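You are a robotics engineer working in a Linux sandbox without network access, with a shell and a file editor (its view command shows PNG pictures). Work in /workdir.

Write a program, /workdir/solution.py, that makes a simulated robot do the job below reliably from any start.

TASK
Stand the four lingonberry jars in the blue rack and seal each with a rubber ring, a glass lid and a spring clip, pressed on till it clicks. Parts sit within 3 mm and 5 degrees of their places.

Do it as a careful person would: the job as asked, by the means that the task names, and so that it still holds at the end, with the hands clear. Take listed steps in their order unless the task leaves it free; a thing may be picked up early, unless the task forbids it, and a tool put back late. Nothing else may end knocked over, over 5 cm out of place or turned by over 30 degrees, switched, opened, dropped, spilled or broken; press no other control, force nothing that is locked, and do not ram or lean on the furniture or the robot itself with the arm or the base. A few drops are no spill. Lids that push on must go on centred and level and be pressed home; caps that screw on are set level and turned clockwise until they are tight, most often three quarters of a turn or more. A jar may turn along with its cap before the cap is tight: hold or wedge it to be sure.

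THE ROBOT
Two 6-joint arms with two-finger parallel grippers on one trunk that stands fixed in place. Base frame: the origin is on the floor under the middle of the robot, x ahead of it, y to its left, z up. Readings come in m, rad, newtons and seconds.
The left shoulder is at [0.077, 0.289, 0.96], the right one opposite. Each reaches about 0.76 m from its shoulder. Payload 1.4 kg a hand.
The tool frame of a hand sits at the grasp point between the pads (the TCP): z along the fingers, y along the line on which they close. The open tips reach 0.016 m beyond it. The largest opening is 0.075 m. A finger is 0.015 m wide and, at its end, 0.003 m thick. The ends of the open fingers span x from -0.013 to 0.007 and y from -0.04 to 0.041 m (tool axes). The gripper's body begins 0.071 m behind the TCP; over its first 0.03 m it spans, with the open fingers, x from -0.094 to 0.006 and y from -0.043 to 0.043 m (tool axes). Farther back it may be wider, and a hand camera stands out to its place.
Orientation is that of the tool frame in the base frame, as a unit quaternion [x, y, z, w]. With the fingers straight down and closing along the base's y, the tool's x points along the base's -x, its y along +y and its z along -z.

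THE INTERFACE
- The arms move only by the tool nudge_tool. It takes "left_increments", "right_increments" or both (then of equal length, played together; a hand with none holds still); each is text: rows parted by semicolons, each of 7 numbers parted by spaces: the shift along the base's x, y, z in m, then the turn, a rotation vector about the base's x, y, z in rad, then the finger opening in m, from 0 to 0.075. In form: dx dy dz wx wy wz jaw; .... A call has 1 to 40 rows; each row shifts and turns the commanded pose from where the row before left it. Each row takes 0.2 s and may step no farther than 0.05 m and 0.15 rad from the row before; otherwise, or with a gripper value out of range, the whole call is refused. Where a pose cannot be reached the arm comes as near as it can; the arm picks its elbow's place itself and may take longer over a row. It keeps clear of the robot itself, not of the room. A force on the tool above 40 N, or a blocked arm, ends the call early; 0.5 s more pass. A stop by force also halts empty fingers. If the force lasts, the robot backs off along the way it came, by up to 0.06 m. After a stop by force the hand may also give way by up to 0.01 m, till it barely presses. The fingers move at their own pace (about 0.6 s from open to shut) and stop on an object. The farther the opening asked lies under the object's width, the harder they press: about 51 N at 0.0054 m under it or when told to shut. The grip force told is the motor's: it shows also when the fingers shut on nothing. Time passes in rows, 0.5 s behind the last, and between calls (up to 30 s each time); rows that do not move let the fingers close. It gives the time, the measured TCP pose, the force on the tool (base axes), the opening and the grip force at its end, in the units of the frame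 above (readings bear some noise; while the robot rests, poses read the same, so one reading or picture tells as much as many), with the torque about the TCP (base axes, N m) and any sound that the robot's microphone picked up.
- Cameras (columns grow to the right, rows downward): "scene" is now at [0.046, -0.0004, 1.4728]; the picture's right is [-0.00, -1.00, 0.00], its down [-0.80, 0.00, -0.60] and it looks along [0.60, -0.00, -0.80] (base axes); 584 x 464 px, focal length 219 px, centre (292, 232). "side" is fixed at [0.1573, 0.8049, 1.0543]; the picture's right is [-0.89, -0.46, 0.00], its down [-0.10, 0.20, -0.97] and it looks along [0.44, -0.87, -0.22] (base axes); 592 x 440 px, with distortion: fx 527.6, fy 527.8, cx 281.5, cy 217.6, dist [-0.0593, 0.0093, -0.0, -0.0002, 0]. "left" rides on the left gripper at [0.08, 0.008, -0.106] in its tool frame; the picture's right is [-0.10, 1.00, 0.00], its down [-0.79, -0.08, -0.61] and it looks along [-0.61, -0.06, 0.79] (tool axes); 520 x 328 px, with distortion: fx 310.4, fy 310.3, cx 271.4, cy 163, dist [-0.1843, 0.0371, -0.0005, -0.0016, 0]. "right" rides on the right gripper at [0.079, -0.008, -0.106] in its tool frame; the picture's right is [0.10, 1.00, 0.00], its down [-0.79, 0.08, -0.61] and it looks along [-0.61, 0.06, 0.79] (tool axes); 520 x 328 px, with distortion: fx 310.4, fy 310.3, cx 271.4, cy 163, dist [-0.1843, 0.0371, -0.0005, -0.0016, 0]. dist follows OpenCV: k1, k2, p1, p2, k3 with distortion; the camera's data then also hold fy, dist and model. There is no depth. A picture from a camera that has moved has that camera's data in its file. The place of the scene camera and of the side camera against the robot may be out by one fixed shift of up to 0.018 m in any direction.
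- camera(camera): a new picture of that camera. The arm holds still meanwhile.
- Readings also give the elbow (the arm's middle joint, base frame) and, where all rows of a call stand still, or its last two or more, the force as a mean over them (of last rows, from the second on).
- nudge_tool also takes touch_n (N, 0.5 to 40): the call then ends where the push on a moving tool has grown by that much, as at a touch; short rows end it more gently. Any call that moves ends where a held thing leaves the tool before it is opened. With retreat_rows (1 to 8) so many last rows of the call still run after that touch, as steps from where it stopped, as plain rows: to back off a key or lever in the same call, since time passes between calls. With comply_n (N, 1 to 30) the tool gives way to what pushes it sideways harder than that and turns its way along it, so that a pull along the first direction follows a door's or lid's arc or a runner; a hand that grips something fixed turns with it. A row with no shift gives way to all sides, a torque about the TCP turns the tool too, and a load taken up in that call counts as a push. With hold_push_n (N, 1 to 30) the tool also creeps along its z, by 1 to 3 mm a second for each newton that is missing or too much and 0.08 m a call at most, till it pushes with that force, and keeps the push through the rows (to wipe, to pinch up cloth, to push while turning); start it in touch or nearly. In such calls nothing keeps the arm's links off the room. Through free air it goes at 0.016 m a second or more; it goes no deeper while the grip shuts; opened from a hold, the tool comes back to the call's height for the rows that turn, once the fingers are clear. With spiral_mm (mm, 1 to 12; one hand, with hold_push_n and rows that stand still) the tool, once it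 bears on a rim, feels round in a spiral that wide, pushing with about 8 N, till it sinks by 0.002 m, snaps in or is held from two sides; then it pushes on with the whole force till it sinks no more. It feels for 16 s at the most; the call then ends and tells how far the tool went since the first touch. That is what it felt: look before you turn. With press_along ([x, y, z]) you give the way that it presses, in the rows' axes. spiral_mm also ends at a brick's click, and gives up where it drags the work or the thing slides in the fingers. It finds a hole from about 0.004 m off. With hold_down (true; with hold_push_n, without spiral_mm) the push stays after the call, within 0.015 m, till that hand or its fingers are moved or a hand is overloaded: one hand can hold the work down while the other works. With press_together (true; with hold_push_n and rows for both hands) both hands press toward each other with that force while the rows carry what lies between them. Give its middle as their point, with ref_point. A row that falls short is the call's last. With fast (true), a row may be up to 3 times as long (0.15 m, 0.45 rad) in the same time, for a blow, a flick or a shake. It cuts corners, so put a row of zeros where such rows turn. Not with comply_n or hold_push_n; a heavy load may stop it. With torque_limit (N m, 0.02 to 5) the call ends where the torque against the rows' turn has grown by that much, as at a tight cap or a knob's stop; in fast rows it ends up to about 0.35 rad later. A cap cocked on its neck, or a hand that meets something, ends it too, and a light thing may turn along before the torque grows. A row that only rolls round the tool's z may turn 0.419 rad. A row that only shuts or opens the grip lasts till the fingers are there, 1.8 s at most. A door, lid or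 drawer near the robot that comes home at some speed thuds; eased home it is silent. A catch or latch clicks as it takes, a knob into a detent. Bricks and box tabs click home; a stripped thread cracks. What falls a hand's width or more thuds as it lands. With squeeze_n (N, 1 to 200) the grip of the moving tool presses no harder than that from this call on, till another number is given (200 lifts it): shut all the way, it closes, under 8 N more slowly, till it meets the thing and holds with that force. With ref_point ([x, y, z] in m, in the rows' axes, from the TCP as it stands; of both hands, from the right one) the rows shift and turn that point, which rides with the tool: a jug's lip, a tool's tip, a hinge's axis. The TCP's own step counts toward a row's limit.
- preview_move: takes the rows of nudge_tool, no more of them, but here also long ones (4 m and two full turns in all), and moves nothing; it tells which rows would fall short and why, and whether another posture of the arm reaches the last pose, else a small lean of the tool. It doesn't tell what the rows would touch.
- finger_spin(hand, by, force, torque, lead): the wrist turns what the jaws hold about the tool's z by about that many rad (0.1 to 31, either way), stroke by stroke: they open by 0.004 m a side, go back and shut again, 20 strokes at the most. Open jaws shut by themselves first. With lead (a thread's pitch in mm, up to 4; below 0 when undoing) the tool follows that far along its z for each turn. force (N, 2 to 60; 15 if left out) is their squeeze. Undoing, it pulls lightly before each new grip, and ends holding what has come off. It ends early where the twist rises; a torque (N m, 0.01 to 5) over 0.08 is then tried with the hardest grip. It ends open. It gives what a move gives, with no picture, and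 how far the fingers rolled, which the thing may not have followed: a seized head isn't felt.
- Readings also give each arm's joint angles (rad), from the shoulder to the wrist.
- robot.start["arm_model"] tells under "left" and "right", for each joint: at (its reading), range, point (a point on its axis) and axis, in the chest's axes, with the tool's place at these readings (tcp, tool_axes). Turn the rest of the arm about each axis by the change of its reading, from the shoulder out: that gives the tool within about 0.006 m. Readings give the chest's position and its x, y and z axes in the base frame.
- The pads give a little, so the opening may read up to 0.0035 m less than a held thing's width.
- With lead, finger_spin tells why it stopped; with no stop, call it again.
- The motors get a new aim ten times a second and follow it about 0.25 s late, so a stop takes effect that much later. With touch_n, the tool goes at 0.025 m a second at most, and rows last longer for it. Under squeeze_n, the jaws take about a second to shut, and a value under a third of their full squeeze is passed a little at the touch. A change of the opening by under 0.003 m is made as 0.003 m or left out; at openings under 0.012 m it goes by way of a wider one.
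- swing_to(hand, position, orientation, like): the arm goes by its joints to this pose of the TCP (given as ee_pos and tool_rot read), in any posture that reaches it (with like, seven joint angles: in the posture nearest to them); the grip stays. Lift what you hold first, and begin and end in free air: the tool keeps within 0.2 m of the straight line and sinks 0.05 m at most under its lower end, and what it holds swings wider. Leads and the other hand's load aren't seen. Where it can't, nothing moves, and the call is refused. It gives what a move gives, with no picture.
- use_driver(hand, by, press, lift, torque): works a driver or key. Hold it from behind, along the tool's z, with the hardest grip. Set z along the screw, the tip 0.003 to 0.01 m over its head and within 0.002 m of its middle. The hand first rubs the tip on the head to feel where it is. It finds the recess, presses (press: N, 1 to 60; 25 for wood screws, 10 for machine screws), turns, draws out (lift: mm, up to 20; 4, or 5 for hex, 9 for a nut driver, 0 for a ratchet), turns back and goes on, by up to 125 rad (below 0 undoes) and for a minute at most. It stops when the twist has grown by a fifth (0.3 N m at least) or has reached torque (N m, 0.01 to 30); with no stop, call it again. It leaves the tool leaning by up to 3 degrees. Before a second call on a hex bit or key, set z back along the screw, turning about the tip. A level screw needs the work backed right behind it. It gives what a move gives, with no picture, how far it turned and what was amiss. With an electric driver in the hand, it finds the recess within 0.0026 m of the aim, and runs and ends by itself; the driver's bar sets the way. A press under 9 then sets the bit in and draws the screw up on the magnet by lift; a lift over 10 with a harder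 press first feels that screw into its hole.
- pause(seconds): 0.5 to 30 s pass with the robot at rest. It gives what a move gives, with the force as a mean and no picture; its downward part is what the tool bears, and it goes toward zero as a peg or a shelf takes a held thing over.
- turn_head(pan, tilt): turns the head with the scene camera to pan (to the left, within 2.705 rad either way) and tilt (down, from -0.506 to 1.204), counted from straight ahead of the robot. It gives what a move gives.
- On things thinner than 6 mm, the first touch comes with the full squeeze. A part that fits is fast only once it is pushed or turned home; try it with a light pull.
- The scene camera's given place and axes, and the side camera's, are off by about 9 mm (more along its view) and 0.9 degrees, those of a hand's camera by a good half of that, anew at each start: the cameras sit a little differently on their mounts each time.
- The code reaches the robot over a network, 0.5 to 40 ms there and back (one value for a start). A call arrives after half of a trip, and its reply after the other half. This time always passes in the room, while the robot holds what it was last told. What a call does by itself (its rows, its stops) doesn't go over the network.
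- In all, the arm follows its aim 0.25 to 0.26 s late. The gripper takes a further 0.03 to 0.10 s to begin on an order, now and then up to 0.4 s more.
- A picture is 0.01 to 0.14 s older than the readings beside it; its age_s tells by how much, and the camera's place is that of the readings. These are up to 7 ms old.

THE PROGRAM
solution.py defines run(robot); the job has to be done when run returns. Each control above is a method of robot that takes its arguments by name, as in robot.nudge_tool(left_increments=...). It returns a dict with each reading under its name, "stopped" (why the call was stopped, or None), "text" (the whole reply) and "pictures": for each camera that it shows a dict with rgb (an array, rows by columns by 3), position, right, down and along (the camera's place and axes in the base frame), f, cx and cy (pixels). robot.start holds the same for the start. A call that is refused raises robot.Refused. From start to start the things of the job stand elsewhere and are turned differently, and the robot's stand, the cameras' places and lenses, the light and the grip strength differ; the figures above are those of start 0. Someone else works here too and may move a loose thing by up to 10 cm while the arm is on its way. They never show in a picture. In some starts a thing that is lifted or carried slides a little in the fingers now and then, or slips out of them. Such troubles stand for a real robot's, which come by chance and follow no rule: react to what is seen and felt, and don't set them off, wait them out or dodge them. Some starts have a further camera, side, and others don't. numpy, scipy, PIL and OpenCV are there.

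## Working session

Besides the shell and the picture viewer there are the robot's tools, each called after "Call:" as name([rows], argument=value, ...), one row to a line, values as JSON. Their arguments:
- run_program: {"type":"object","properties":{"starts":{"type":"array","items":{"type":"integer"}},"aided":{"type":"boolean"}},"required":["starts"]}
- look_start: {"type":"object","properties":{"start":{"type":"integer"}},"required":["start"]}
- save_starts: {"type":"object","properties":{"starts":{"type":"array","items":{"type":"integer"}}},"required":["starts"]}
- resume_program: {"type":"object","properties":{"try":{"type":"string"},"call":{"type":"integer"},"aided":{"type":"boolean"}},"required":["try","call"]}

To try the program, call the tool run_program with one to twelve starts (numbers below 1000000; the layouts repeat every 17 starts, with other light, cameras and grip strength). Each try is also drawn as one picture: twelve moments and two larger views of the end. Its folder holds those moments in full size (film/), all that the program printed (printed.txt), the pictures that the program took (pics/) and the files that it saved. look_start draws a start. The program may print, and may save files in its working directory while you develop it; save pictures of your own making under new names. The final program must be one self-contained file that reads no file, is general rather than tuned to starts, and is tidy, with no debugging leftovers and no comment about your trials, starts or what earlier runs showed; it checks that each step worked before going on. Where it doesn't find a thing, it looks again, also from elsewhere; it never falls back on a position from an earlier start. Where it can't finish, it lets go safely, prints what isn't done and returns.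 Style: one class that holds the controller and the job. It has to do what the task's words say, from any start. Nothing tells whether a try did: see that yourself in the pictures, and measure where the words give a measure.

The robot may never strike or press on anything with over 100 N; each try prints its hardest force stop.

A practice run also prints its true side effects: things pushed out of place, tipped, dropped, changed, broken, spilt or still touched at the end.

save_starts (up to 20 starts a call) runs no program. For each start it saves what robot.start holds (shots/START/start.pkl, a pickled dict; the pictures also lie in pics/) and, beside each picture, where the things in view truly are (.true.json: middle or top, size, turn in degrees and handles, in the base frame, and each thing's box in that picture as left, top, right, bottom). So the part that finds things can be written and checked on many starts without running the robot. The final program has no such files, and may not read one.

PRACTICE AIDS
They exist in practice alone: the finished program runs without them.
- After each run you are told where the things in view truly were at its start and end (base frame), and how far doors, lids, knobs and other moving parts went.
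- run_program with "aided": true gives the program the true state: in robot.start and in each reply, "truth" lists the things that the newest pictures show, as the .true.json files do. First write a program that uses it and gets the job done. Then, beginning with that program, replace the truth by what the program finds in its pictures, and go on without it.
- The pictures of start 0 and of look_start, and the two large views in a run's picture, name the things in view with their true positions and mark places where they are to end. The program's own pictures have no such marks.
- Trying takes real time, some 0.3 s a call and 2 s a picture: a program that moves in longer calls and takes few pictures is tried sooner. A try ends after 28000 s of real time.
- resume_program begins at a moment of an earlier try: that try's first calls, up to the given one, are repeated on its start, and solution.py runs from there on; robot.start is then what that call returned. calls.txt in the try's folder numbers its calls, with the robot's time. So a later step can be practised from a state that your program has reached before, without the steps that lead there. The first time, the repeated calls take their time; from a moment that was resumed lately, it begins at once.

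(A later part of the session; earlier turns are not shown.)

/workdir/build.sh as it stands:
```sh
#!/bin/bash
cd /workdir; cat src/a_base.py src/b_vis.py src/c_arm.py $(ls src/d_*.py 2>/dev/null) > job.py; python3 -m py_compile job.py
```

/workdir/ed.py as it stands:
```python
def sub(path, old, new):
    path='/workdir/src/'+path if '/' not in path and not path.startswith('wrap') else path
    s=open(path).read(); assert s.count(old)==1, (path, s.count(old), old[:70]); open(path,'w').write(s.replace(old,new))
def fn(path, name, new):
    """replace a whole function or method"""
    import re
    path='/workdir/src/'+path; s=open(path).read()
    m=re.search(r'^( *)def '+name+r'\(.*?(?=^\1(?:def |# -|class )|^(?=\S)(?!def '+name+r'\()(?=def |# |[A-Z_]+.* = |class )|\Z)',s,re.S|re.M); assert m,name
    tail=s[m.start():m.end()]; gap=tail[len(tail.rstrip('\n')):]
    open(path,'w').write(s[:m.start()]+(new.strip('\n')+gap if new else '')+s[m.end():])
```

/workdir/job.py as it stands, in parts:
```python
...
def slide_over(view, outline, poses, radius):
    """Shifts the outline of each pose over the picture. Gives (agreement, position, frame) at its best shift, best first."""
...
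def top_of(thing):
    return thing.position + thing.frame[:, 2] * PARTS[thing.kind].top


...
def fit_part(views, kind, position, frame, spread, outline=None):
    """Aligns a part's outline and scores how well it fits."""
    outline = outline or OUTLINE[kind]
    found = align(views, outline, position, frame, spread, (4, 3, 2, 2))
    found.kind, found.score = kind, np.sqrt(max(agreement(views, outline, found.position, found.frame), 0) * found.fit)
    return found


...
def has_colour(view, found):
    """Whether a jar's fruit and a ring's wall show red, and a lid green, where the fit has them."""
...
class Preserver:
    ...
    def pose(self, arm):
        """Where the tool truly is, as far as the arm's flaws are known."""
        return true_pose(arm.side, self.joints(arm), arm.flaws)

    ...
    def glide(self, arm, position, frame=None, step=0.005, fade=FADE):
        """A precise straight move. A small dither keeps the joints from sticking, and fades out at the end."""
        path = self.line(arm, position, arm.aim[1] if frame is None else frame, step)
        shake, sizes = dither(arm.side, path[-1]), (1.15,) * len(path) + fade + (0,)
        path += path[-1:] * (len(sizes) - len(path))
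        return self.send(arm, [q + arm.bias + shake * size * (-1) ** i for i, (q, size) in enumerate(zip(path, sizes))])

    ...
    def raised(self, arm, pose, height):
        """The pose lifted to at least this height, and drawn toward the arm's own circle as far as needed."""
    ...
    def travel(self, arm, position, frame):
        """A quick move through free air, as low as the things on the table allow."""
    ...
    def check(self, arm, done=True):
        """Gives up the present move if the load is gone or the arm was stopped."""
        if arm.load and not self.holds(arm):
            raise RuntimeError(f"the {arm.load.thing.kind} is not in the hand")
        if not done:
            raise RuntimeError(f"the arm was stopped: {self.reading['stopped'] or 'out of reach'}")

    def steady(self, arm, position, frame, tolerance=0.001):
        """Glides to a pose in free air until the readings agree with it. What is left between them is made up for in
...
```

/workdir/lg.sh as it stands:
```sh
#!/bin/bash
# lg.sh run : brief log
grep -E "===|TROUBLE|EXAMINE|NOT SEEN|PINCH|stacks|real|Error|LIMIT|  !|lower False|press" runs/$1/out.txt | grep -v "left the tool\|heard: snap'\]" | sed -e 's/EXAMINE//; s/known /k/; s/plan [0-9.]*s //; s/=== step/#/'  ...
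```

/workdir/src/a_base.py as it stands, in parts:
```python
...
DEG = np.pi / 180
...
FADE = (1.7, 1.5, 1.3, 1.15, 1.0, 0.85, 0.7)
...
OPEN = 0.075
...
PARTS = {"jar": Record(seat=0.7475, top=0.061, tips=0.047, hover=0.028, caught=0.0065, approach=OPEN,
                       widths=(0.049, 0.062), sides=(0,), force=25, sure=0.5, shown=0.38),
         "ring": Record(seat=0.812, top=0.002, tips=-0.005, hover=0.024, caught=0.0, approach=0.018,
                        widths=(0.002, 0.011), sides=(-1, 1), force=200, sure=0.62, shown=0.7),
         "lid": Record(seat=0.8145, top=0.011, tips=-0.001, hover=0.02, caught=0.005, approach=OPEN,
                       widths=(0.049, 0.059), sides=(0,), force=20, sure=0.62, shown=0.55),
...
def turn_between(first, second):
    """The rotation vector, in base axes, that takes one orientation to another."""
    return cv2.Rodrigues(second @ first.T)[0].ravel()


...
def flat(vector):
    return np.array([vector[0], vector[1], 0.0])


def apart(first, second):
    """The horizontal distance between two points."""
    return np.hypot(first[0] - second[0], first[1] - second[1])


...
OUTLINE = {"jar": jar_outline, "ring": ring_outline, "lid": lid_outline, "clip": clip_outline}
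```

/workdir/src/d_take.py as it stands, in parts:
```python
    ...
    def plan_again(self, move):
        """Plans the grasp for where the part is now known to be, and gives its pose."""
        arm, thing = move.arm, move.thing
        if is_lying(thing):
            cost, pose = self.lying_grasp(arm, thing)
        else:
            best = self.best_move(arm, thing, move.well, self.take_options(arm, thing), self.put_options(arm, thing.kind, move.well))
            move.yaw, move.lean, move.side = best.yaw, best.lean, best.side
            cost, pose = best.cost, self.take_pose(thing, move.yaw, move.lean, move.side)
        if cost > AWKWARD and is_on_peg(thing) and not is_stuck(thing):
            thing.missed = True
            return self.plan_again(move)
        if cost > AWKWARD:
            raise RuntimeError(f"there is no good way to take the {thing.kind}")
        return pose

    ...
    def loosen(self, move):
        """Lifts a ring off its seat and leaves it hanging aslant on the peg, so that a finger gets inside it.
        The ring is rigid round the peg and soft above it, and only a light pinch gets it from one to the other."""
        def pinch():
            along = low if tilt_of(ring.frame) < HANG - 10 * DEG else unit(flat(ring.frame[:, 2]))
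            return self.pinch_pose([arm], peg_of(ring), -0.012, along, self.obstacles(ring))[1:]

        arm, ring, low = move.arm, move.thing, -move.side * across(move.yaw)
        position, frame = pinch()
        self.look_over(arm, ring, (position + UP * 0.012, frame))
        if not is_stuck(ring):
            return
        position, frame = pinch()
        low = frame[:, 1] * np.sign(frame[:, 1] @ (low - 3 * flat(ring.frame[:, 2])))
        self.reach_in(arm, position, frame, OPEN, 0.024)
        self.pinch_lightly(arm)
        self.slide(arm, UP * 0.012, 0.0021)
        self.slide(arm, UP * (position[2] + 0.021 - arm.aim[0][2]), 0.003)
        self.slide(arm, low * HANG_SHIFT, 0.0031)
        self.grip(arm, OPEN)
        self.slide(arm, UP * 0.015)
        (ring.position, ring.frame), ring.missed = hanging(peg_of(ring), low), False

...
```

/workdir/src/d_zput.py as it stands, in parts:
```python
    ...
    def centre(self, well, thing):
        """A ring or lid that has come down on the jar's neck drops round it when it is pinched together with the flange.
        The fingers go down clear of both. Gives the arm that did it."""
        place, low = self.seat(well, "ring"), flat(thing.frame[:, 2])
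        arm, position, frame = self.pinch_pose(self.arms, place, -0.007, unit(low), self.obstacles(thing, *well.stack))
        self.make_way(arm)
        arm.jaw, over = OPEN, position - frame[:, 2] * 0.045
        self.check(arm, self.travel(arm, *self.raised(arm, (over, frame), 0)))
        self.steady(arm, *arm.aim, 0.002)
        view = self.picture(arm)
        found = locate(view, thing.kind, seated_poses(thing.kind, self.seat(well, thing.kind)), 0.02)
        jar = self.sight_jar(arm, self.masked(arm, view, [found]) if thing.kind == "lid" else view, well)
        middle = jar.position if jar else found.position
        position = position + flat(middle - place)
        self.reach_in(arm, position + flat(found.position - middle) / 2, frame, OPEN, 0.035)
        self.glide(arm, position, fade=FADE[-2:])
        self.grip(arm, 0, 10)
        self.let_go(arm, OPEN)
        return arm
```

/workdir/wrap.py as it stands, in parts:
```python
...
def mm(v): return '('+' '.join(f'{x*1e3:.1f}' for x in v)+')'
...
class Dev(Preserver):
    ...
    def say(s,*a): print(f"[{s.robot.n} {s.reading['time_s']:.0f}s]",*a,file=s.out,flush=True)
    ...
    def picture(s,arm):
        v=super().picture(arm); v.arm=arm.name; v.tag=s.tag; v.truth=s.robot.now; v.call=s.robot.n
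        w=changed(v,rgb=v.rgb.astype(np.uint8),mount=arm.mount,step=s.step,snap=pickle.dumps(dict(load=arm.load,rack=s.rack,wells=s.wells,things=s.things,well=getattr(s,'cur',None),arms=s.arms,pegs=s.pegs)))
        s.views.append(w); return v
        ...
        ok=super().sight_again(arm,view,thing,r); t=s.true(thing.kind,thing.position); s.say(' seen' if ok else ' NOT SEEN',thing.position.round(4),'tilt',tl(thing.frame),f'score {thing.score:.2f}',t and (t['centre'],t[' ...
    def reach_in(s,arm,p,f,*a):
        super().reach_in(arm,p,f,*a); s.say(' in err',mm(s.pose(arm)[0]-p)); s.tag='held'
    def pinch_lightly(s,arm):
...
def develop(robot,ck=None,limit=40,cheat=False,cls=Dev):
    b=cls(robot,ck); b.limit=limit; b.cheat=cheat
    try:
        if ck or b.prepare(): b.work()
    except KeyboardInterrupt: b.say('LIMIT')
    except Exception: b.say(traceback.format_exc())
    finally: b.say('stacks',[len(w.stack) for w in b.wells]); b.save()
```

View /workdir/v/a.png

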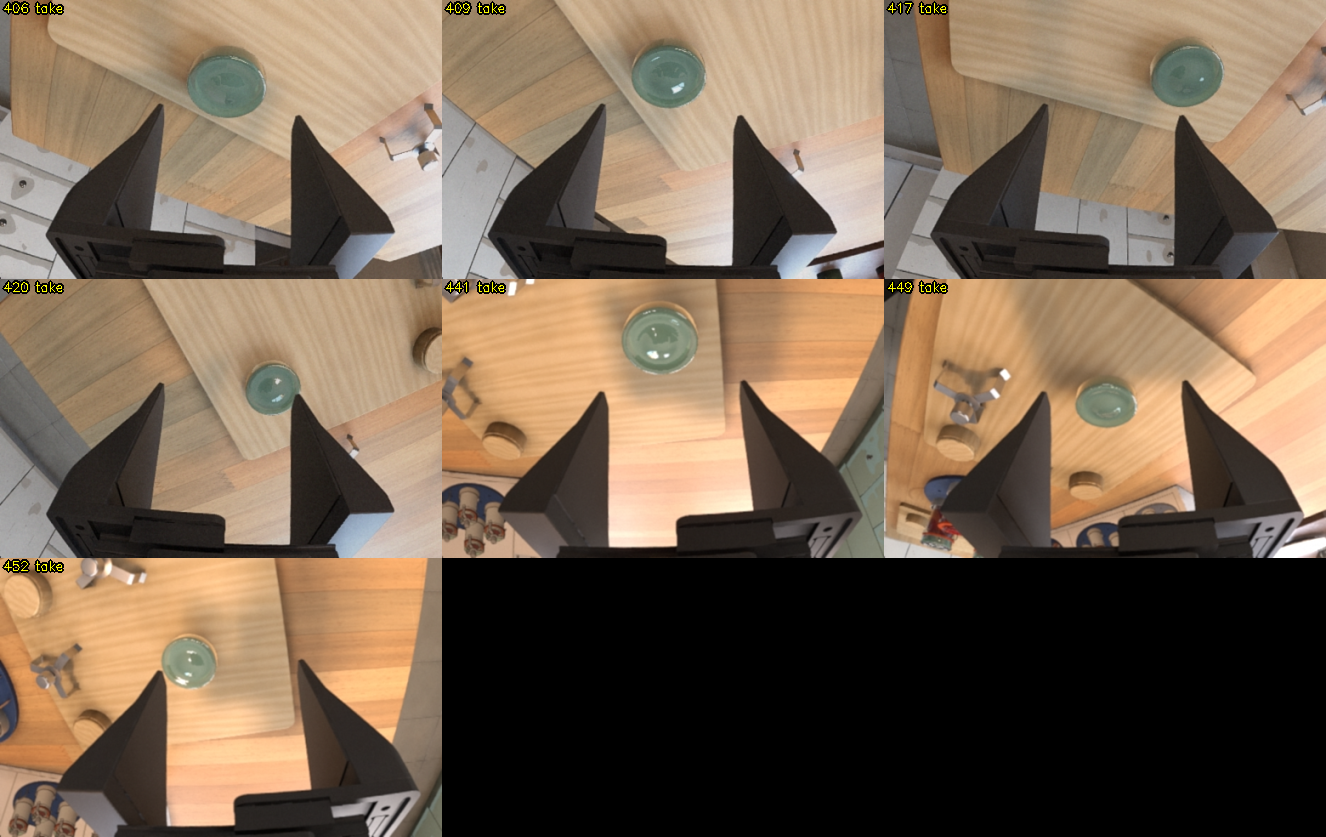

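```bash
cd /workdir && python3 - <<'EOF'
from ed import *
fn('d_take.py','reach_in','''
    def reach_over(self, arm, position, frame, opening, depth):
        """Brings the hand to a pose but for this much along the fingers."""
        arm.jaw = opening
        over = self.raised(arm, (position - frame[:, 2] * depth, frame), 0)[0]
        if np.linalg.norm(turn_between(arm.aim[1], frame)) > 5 * DEG or apart(arm.aim[0], over) > 0.03:
            self.check(arm, self.travel(arm, *self.raised(arm, (over - frame[:, 2] * 0.015, frame), 0)))
        self.steady(arm, over, frame, 0.002)

    def reach_in(self, arm, position):
        """Brings the fingers round something, first sideways and then along their own length."""
        start, along = arm.aim[0], arm.aim[1][:, 2]
        over = position + along * ((start - position) @ along)
        if np.linalg.norm(over - start) > 0.002:
            self.glide(arm, over, fade=FADE[-2:])
        self.check(arm, self.glide(arm, position, fade=FADE[2:]))
        if np.linalg.norm(self.pose(arm)[0] - position) > 0.0145:
            raise RuntimeError("something is in the fingers' way")

    def aim_again(self, arm, thing):
        """Looks at a part from just over the grasp. Gives how far it lies from where it was thought to be, or None."""
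        view = self.picture(arm)
        _, position, frame = slide_over(view, OUTLINE[thing.kind], [(thing.position, thing.frame)], 0.012)[0]
        found = fit_part([view], thing.kind, position, frame, [0.005, 0.005, 0.0005, 0.01, 0.01, 0.05])
        if found.score < PARTS[thing.kind].shown or not has_colour(view, found):
            return None
        shift = flat(top_of(found) - top_of(thing))
        thing.position = thing.position + shift
        return shift
''')
sub('d_take.py','''        self.reach_in(arm, position, frame, OPEN, 0.024)
''','''        self.reach_over(arm, position, frame, OPEN, 0.024)
        self.reach_in(arm, position)
''')
sub('d_take.py','''        thing.missed = True
        self.reach_in(arm, position, frame, part.approach, 0.02 if move.side else 0.03)
''','''        self.reach_over(arm, position, frame, part.approach, part.hover + 0.01)
        shift = self.aim_again(arm, thing)
        if shift is None and len(thing.tried) % 2:
            raise RuntimeError(f"the {thing.kind} is not where it was")
        thing.missed = True
        self.reach_in(arm, position if shift is None else position + shift)
''')
sub('d_zput.py','''        arm.jaw, over = OPEN, position - frame[:, 2] * 0.045
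        self.check(arm, self.travel(arm, *self.raised(arm, (over, frame), 0)))
        self.steady(arm, *arm.aim, 0.002)
''','''        self.reach_over(arm, position, frame, OPEN, 0.042)
''')
sub('d_zput.py','self.reach_in(arm, position + flat(found.position - middle) / 2, frame, OPEN, 0.035)','self.reach_in(arm, position + flat(found.position - middle) / 2)')
sub('wrap.py','''    def reach_in(s,arm,p,f,*a):
        super().reach_in(arm,p,f,*a); s.say(' in err',mm(s.pose(arm)[0]-p)); s.tag='held\'''','''    def aim_again(s,arm,t):
        s.tag='over'; r=super().aim_again(arm,t); s.say(' again',None if r is None else mm(r)); return r
    def reach_in(s,arm,p):
        try: super().reach_in(arm,p)
        finally: s.say(' in err',mm(s.pose(arm)[0]-p)); s.tag='held\'''')
EOF
./build.sh; cat > solution.py <<'EOF'
import os; os.environ['OMP_NUM_THREADS']=os.environ['OPENBLAS_NUM_THREADS']='1'
import sys; sys.path.insert(0,'/workdir')
from wrap import *
def run(robot): develop(robot,limit=26)
EOF
cp solution.py harness.py
```

```text
(no output)
```

Call:
run_program(starts=[8,10], aided=true)

```text
start 8: the program ran to its end; ended at 1322 s after 790 calls; force stops 0; side effects: none; picture: runs/046_start8/film.png
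truly, at the start (base frame, m): preserving rack middle [0.389, -0.016, 0.759], turned -85.0 degrees; lingonberry jar middle [0.486, 0.386, 0.786], turned -54.0 degrees; rubber ring middle [0.46, 0.18, 0.767], turned -90.0 degrees; glass lid middle [0.442, 0.301, 0.756], turned 8.0 degrees; lingonberry jar middle [0.559, -0.409, 0.776], turned -148.0 degrees; rubber ring middle [0.441, -0.203, 0.767], turned -87.0 degrees; glass lid middle [0.478, -0.304, 0.756], turned -110.0 degrees; lingonberry jar middle [0.258, 0.407, 0.786], turned 179.0 degrees; rubber ring middle [0.29, 0.18, 0.767], turned -90.0 degrees; glass lid middle [0.369, 0.431, 0.755], turned -68.0 degrees; lingonberry jar middle [0.27, -0.448, 0.786], turned 83.0 degrees; rubber ring middle [0.272, -0.213, 0.767], turned -87.0 degrees; glass lid middle [0.368, -0.408, 0.756], turned -87.0 degrees; spring clip middle [0.38, 0.214, 0.772], turned -96.0 degrees; spring clip middle [0.376, -0.301, 0.772], turned 134.0 degrees; spring clip middle [0.243, 0.3, 0.765], turned 15.0 degrees
truly, at the end (base frame, m): preserving rack middle [0.389, -0.016, 0.759], turned -85.0 degrees; lingonberry jar middle [0.343, -0.07, 0.784], turned -120.0 degrees; rubber ring middle [0.435, 0.039, 0.813], turned -86.0 degrees; glass lid middle [0.336, 0.029, 0.821], turned -39.0 degrees; lingonberry jar middle [0.435, 0.039, 0.784], turned -106.0 degrees; rubber ring middle [0.443, -0.061, 0.813], turned -76.0 degrees; glass lid middle [0.443, -0.061, 0.821], turned -77.0 degrees; lingonberry jar middle [0.336, 0.029, 0.784], turned 72.0 degrees; rubber ring middle [0.343, -0.07, 0.813], turned -112.0 degrees; glass lid middle [0.435, 0.04, 0.821], turned -156.0 degrees; lingonberry jar middle [0.444, -0.061, 0.784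], turned 165.0 degrees; rubber ring middle [0.335, 0.029, 0.813], turned -73.0 degrees; glass lid middle [0.343, -0.069, 0.821], turned -15.0 degrees; spring clip middle [0.441, 0.036, 0.826], turned -117.0 degrees; spring clip middle [0.442, -0.067, 0.826], turned 166.0 degrees; spring clip middle [0.342, 0.026, 0.826], turned -116.0 degrees

start 10: the program ran to its end; ended at 1021 s after 615 calls; force stops 0; side effects: none; picture: runs/046_start10/film.png
truly, at the start (base frame, m): preserving rack middle [0.501, -0.092, 0.759], turned -90.0 degrees; lingonberry jar middle [0.6, 0.308, 0.786], turned 125.0 degrees; rubber ring middle [0.561, 0.094, 0.767], turned -92.0 degrees; glass lid middle [0.583, 0.22, 0.756], turned -175.0 degrees; lingonberry jar middle [0.632, -0.501, 0.776], turned 30.0 degrees; rubber ring middle [0.56, -0.3, 0.767], turned -90.0 degrees; glass lid middle [0.525, -0.515, 0.756], turned -146.0 degrees; lingonberry jar middle [0.392, 0.331, 0.786], turned -118.0 degrees; rubber ring middle [0.391, 0.099, 0.767], turned -92.0 degrees; glass lid middle [0.484, 0.31, 0.756], turned 165.0 degrees; lingonberry jar middle [0.391, -0.613, 0.768], turned 9.0 degrees; rubber ring middle [0.39, -0.3, 0.767], turned -90.0 degrees; glass lid middle [0.667, -0.332, 0.746], turned -102.0 degrees; spring clip middle [0.483, 0.096, 0.772], turned -92.0 degrees; spring clip middle [0.541, -0.395, 0.772], turned 105.0 degrees; spring clip middle [0.462, 0.203, 0.772], turned -26.0 degrees
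truly, at the end (base frame, m): preserving rack middle [0.501, -0.092, 0.759], turned -90.0 degrees; lingonberry jar middle [0.451, -0.141, 0.784], turned 77.0 degrees; rubber ring middle [0.452, -0.04, 0.813], turned -134.0 degrees; glass lid middle [0.452, -0.039, 0.821], turned 150.0 degrees; lingonberry jar middle [0.551, -0.043, 0.784], turned 77.0 degrees; rubber ring middle [0.549, -0.142, 0.813], turned -53.0 degrees; glass lid middle [0.549, -0.142, 0.821], turned -105.0 degrees; lingonberry jar middle [0.452, -0.04, 0.784], turned -165.0 degrees; rubber ring middle [0.551, -0.043, 0.813], turned -96.0 degrees; glass lid middle [0.451, -0.141, 0.821], turned 129.0 degrees; lingonberry jar middle [0.549, -0.142, 0.784], turned 172.0 degrees; rubber ring middle [0.452, -0.142, 0.813], turned -76.0 degrees; glass lid middle [0.552, -0.043, 0.821], turned -41.0 degrees; spring clip middle [0.557, -0.045, 0.826], turned -107.0 degrees; spring clip middle [0.545, -0.147, 0.826], turned 133.0 degrees; spring clip middle [0.457, -0.036, 0.826], turned -53.0 degrees
```

```bash
cd /workdir && ./lg.sh 046_start8 | cut -c1-220 | head -200
```

```text
[47 72s] # 1 jar k4 right [ 0.565 -0.407  0.735] tilt 3.7 cost 0.9 lean 20 yaw 3 side 0
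[74 121s]   jar seated tilt 0.0 0.62 (-0.0 -0.0 0.6) truth (0.784, 0, '(0.0 0.0)')
[74 121s] # 2 jar k3 right [ 0.275 -0.449  0.748] tilt 2.4 cost 0.4 lean 5 yaw -50 side 0
[98 162s]   jar seated tilt 0.0 0.74 (-0.0 0.0 0.4) truth (0.784, 0, '(0.0 0.0)')
[98 162s] # 3 jar k2 left [0.469 0.375 0.744] tilt 2.3 cost 0.3 lean 10 yaw 10 side 0
[102 171s]  NOT SEEN [0.4688 0.3753 0.7436] tilt 2.3 score 0.77 ([0.486, 0.386, 0.786], 0)
[130 217s]   jar seated tilt 0.0 0.74 (0.0 -0.0 1.7) truth (0.784, 0, '(0.0 0.0)')
[130 217s] # 4 jar k1 left [0.244 0.404 0.752] tilt 0.2 cost 0.5 lean 0 yaw 29 side 0
[175 300s] TROUBLE the place for the jar can't be seen
[181 313s] # 5 jar k1 left [0.234 0.406 0.75 ] tilt 0.0 cost 0.8 lean 0 yaw -14 side 0
[220 385s] TROUBLE the place for the jar can't be seen
[226 398s] # 6 jar k1 left [0.236 0.409 0.75 ] tilt 0.0 cost 1.4 lean 0 yaw 47 side 0
[271 478s] TROUBLE the place for the jar can't be seen
[277 491s] # 7 jar k1 left [0.24  0.408 0.75 ] tilt 0.0 cost 1.8 lean 0 yaw -14 side 0
[313 557s]   jar seated tilt 0.0 0.71 (0.0 0.0 0.5) truth (0.784, 0, '(0.0 0.0)')
[313 557s] # 8 ring k4 left [0.435 0.178 0.766] tilt 2.5 cost 0.0 lean 10 yaw -18 side -1
[407 697s]   ring seated tilt 0.3 0.89 (1.7 1.7 -0.5) truth (0.813, 0, '(0.0 0.0)')
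[407 697s] # 9 ring k3 right [ 0.445 -0.202  0.766] tilt 3.0 cost 0.0 lean 10 yaw 14 side -1
[457 776s]   ring seated tilt 1.0 0.89 (1.2 -1.6 -2.8) truth (0.813, 0, '(-1.0 0.0)')
[457 776s] # 10 ring k2 right [ 0.272 -0.213  0.766] tilt 3.4 cost 0.1 lean 10 yaw 52 side 1
[494 831s]   ring seated tilt 0.8 0.92 (2.1 -0.2 0.2) truth (0.813, 0, '(-1.0 0.0)')
[494 831s] # 11 ring k1 right [0.259 0.176 0.766] tilt 2.4 cost 0.1 lean 15 yaw 67 side 1
[530 886s]   ring seated tilt 1.3 0.89 (2.0 1.3 -1.2) truth (0.813, 0, '(0.0 0.0)')
[530 886s] # 12 lid k4 right [ 0.479 -0.301  0.746] tilt 5.5 cost 0.2 lean 15 yaw -0 side 0
[557 936s]   lid seated tilt 0.1 0.80 (0.2 -1.3 -0.6) truth (0.821, 0, '(-1.0 0.0)')
[557 936s] # 13 lid k3 right [ 0.381 -0.413  0.736] tilt 19.7 cost 3.3 lean -10 yaw -49 side 0
[587 987s]   lid seated tilt 0.0 0.75 (-0.2 -0.0 -0.0) truth (0.821, 0, '(0.0 1.0)')
[587 987s] # 14 lid k2 left [0.354 0.426 0.748] tilt 18.0 cost 0.0 lean 10 yaw 23 side 0
[615 1035s]   lid seated tilt 0.0 0.87 (0.1 4.2 -0.4) truth (0.821, 0, '(0.0 0.0)')
[615 1035s] # 15 lid k1 left [0.426 0.298 0.754] tilt 16.1 cost 0.0 lean 10 yaw -0 side 0
[634 1068s]  lower False load off seat (2.7 -2.6 6.0)
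[646 1087s]   lid seated tilt 0.0 0.77 (2.4 -0.1 1.0) truth (0.821, 0, '(1.0 0.0)')
[646 1087s] # 16 clip k4 left [0.343 0.213 0.747] tilt 1.3 cost 0.0 lean 10 yaw -2 side 0
[679 1142s]  press heard: snap steps 6 before (0.6 -0.8 4.1) moved (-0.9 -0.8 -1.5)
[684 1148s]   clip seated tilt 1.1 0.66 (1.5 2.9 -2.7) truth (0.826, 0, '(0.4 -0.1)')
[684 1148s] # 17 clip k3 right [ 0.385 -0.297  0.747] tilt 1.0 cost 0.0 lean 10 yaw 1 side 0
[710 1194s]  press heard: snap steps 3 before (0.2 -0.2 3.9) moved (-0.3 -0.5 -0.8)
[715 1199s]   clip seated tilt 0.9 0.67 (-0.1 -3.9 -1.2) truth (0.826, 0, '(-0.5 0.1)')
[715 1199s] # 18 clip k2 right [ 0.24  -0.329  0.747] tilt 7.0 cost 2.5 lean -10 yaw 66 side 0
[739 1240s]  press heard: snap steps 3 before (-0.1 0.2 2.8) moved (-0.3 1.1 -2.5)
[744 1245s]   clip seated tilt 0.9 0.71 (-3.1 -1.2 -0.7) truth (0.826, 0, '(100.5 9.1)')
[744 1245s] # 19 clip k1 None
[748 1252s] # 20 clip k1 left [0.231 0.292 0.742] tilt 9.7 cost 39.8 lean -10 yaw 57 side 0
[751 1258s] TROUBLE there is no good way to take the clip
[753 1260s] # 21 clip k1 None
[756 1265s] # 22 clip k1 left [0.231 0.293 0.742] tilt 8.6 cost 35.2 lean -10 yaw 58 side 0
[784 1313s]  press heard: snap steps 6 before (0.0 0.6 4.9) moved (-1.1 -0.5 -1.3)
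[789 1318s]   clip seated tilt 0.2 0.68 (2.5 -0.4 0.7) truth (0.826, 0, '(0.3 -0.2)')
[790 1322s] stacks [4, 4, 4, 4]
[790 1322s] real 2134
```

```bash
cd /workdir && wc -l src/*.py && cat src/d_zzjob.py
```

```text
  535 src/a_base.py
  256 src/b_vis.py
  356 src/c_arm.py
  136 src/d_find.py
  115 src/d_plan.py
  172 src/d_take.py
  128 src/d_zput.py
  109 src/d_zzjob.py
 1807 total

    # ------------------------------------------------------------ the job

    def examine(self, arm, view, well, thing):
        """Finds how a part lies on its well, and gives "seated", "crooked" or "missing"."""
        kind, seat = thing.kind, self.seat(well, thing.kind)
        if kind == "jar":
            jar = self.sight_jar(arm, view, well)
            return "seated" if jar and has_colour(view, jar) else "missing"
        view = self.toward(arm, view, seat)
        found = locate(view, kind, seated_poses(kind, seat), 0.02)
        if found.score < PARTS[kind].shown or not has_colour(view, found):
            return "missing"
        self.update(thing, found)
        tilt = tilt_of(found.frame)
        if kind == "lid":
            lid = at_rest([view], changed(found, frame=np.eye(3)), [seat[2]])
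            jar = self.sight_jar(arm, self.masked(arm, view, [lid]), well)
            off = flat(lid.position - jar.position) if jar else np.zeros(3)
            thing.frame = found.frame if tilt > 13 * DEG else tilt_to(unit(UP + off))
            return "seated" if tilt < 13 * DEG and np.linalg.norm(off) < 0.0035 else "crooked"
        return "seated" if (thing.clicked if kind == "clip" else tilt < 5 * DEG) else "crooked"

    def inspect(self, arm, well, thing):
        """Checks a part that has come down on a well, and centres a crooked ring or lid. If it then sits right, it counts
        as fitted."""
        for pinches in range(5):
            view = self.look_near(arm, arm.aim[0] + 0.03 * arm.aim[1][:, 2], arm.aim[1], points_of(thing))
            state = self.examine(arm, view, well, thing)
            if state == "missing":
                self.find_rack_again()
                view = self.look_at(arm, self.seat(well, "ring"), 0.23, 0, -10 * DEG, 0.9)
                state = self.examine(arm, view, well, thing) if view else state
            if state != "crooked" or thing.kind == "clip" or pinches == 4:
                break
            arm = self.centre(well, thing)
        if state == "seated":
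            thing.well, thing.position = well, self.seat(well, thing.kind)
            well.stack.append(thing)
        if state == "missing":
            self.forget(thing)
            self.survey(arm, [self.rack.position, self.seat(well, thing.kind)])

    def recover(self, arm):
        """Frees the hand after a move that went wrong. A part that has slipped out is looked for under the hand."""
        if self.holds(arm) and self.attempt(self.put_back, arm):
            return
        load, place = arm.load, flat(self.pose(arm)[0])
        self.let_go(arm, PARTS[load.thing.kind].approach if load else arm.jaw)
        if load and apart(place, load.grasp[0]) > 0.04:
            load.thing.position, load.thing.frame = place + UP * BOARD, np.eye(3)
            if not self.on_rack(place):
                self.look_for(arm, load.thing)

    def attempt(self, step, *arguments):
        """Runs a step, and tells whether it went through."""
        try:
            step(*arguments)
            return True
        except RuntimeError as trouble:
            self.report(trouble)
            return False

    def fit_one(self, move):
        arm, thing, well = move.arm, move.thing, move.well
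        taken = self.attempt(self.take, move)
        if not (taken and self.attempt(self.put, arm, well)):
            self.attempt(self.recover, arm)
        if taken and self.on_rack(thing.position):
            self.attempt(self.inspect, arm, well, thing)

    def report(self, text):
        print(text)

    def prepare(self):
        for arm in self.arms:
            self.park(arm)
        if not self.spot_rack():
            return False
        for arm in self.arms:
            self.learn_arm(arm)
            self.survey_side(arm, 0)
        return True

    def fit_all(self, level, kind):
        """Gives each well that is ready for it a part of this kind."""
        self.stage, searches = kind, [(1,), (0, 1, 2), (2, 1, 0)]
        for _ in range(16):
            wells = [well for well in self.wells if len(well.stack) == level]
            if not wells:
                return
            if len(searches) == 3 and len(self.loose(kind)) < len(wells):
                self.search(kind, len(wells), searches.pop(0))
            move = self.next_move(kind, wells)
            if move:
                self.fit_one(move)
            elif searches:
                for thing in self.loose(kind):
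                    thing.missed = True
                    self.look_for(min(self.arms, key=lambda arm: apart(thing.position, shoulder(arm.side))), thing)
                self.search(kind, len(wells), searches.pop(0))
            else:
                return

    def work(self):
        for level, kind in enumerate(PARTS):
            self.fit_all(level, kind)
        for arm in self.arms:
            self.park(arm)
```

```bash
cd /workdir && ./lg.sh 046_start10 | cut -c1-220 | head -200; grep -h " again" runs/046_start8/printed.txt runs/046_start10/printed.txt | cut -c1-200
```

```text
[47 69s] # 1 jar k4 right [ 0.39  -0.575  0.765] tilt 85.8 cost 0.4 lean 15 yaw 0 side 0
[78 123s]   jar seated tilt 0.0 0.77 (-0.0 -0.0 0.5) truth (0.784, 0, '(0.0 0.0)')
[78 123s] # 2 jar k3 right [ 0.633 -0.501  0.741] tilt 1.5 cost 1.9 lean 30 yaw -19 side 0
[107 176s]   jar seated tilt 0.0 0.51 (-0.0 -0.0 -0.1) truth (0.784, 0, '(0.0 0.0)')
[107 176s] # 3 jar k2 left [0.6   0.316 0.745] tilt 3.0 cost 1.5 lean 30 yaw 2 side 0
[135 226s]   jar seated tilt 0.0 0.53 (0.0 -0.0 0.9) truth (0.784, 0, '(0.0 0.0)')
[135 226s] # 4 jar k1 left [0.388 0.341 0.749] tilt 2.1 cost 0.4 lean 15 yaw 7 side 0
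[164 277s]   jar seated tilt 0.0 0.69 (0.0 0.0 0.7) truth (0.784, 0, '(0.0 0.0)')
[164 277s] # 5 ring k4 left [0.557 0.107 0.766] tilt 2.3 cost 0.2 lean 15 yaw -6 side -1
[203 338s]   ring crooked tilt 10.7 0.92 (-0.6 -1.6 5.2) truth (0.819, 11, '(-2.0 -2.0)')
[203 338s]  PINCH
[216 360s]   ring seated tilt 0.8 0.91 (-0.3 0.2 -0.4) truth (0.813, 0, '(0.0 0.0)')
[216 360s] # 6 ring k3 right [0.387 0.109 0.766] tilt 2.5 cost 0.7 lean 25 yaw 51 side -1
[282 466s]   ring crooked tilt 11.5 0.92 (-1.0 2.6 3.2) truth (0.819, 12, '(-4.0 -1.0)')
[282 466s]  PINCH
[293 485s]   ring seated tilt 0.7 0.85 (2.0 0.4 -1.2) truth (0.813, 0, '(0.0 0.0)')
[293 485s] # 7 ring k2 right [ 0.562 -0.299  0.766] tilt 2.3 cost 0.1 lean 15 yaw 0 side -1
[337 555s]   ring seated tilt 0.4 0.84 (1.9 0.8 -1.2) truth (0.813, 0, '(0.0 1.0)')
[337 555s] # 8 ring k1 right [ 0.389 -0.299  0.766] tilt 2.7 cost 0.0 lean 10 yaw 0 side -1
[374 613s]   ring seated tilt 0.2 0.93 (0.7 -0.6 -0.1) truth (0.813, 0, '(0.0 -1.0)')
[374 613s] # 9 lid k4 right [ 0.529 -0.517  0.745] tilt 1.5 cost 0.1 lean 15 yaw -25 side 0
[400 657s]   lid seated tilt 0.1 0.87 (-0.2 0.6 2.0) truth (0.821, 0, '(0.0 0.0)')
[400 657s] # 10 lid k3 right [ 0.671 -0.33   0.736] tilt 5.3 cost 4.7 lean 35 yaw -3 side 0
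[428 703s]   lid seated tilt 0.2 0.84 (3.2 2.9 -0.3) truth (0.821, 0, '(1.0 0.0)')
[428 703s] # 11 lid k2 left [0.483 0.32  0.745] tilt 5.1 cost 1.2 lean 30 yaw 3 side 0
[458 757s]   lid seated tilt 0.0 0.81 (1.9 -0.7 0.2) truth (0.821, 0, '(-1.0 0.0)')
[458 757s] # 12 lid k1 left [0.581 0.229 0.744] tilt 3.5 cost 0.1 lean 15 yaw -8 side 0
[484 800s]   lid seated tilt 0.0 0.77 (-0.8 1.6 0.3) truth (0.821, 0, '(-1.0 0.0)')
[484 800s] # 13 clip k4 left [0.457 0.208 0.75 ] tilt 1.4 cost 0.3 lean 15 yaw -13 side 0
[511 847s]  press heard: snap steps 4 before (-0.0 0.3 4.7) moved (0.2 0.4 -1.9)
[516 853s]   clip seated tilt 1.1 0.61 (-2.7 3.4 1.8) truth (0.826, 0, '(-0.0 0.2)')
[516 853s] # 14 clip k3 right [0.476 0.104 0.743] tilt 0.8 cost 1.2 lean 30 yaw 44 side 0
[546 908s]  press heard: snap steps 6 before (-0.7 -1.3 7.2) moved (-3.0 -2.6 -1.8)
[551 914s]   clip seated tilt 0.7 0.63 (-2.2 -1.0 1.0) truth (0.826, 0, '(-0.0 -0.2)')
[551 914s] # 15 clip k2 right [ 0.55  -0.392  0.747] tilt 1.5 cost 0.2 lean 15 yaw -11 side 0
[579 962s]  press heard: snap steps 5 before (-1.6 0.1 3.0) moved (0.1 -0.7 -1.9)
[584 968s]   clip seated tilt 1.2 0.65 (0.3 -0.8 -0.7) truth (0.826, 0, '(0.6 -0.7)')
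[584 968s] # 16 clip k1 right [ 0.353 -0.419  0.745] tilt 9.8 cost 0.0 lean 10 yaw -22 side 0
[609 1012s]  press heard: snap steps 3 before (-0.1 1.0 5.6) moved (-0.9 0.2 -1.2)
[614 1017s]   clip seated tilt 0.5 0.64 (0.9 -0.8 -1.4) truth (0.826, 0, '(98.6 -1.7)')
[615 1021s] stacks [4, 4, 4, 4]
[615 1021s] real 1684
```

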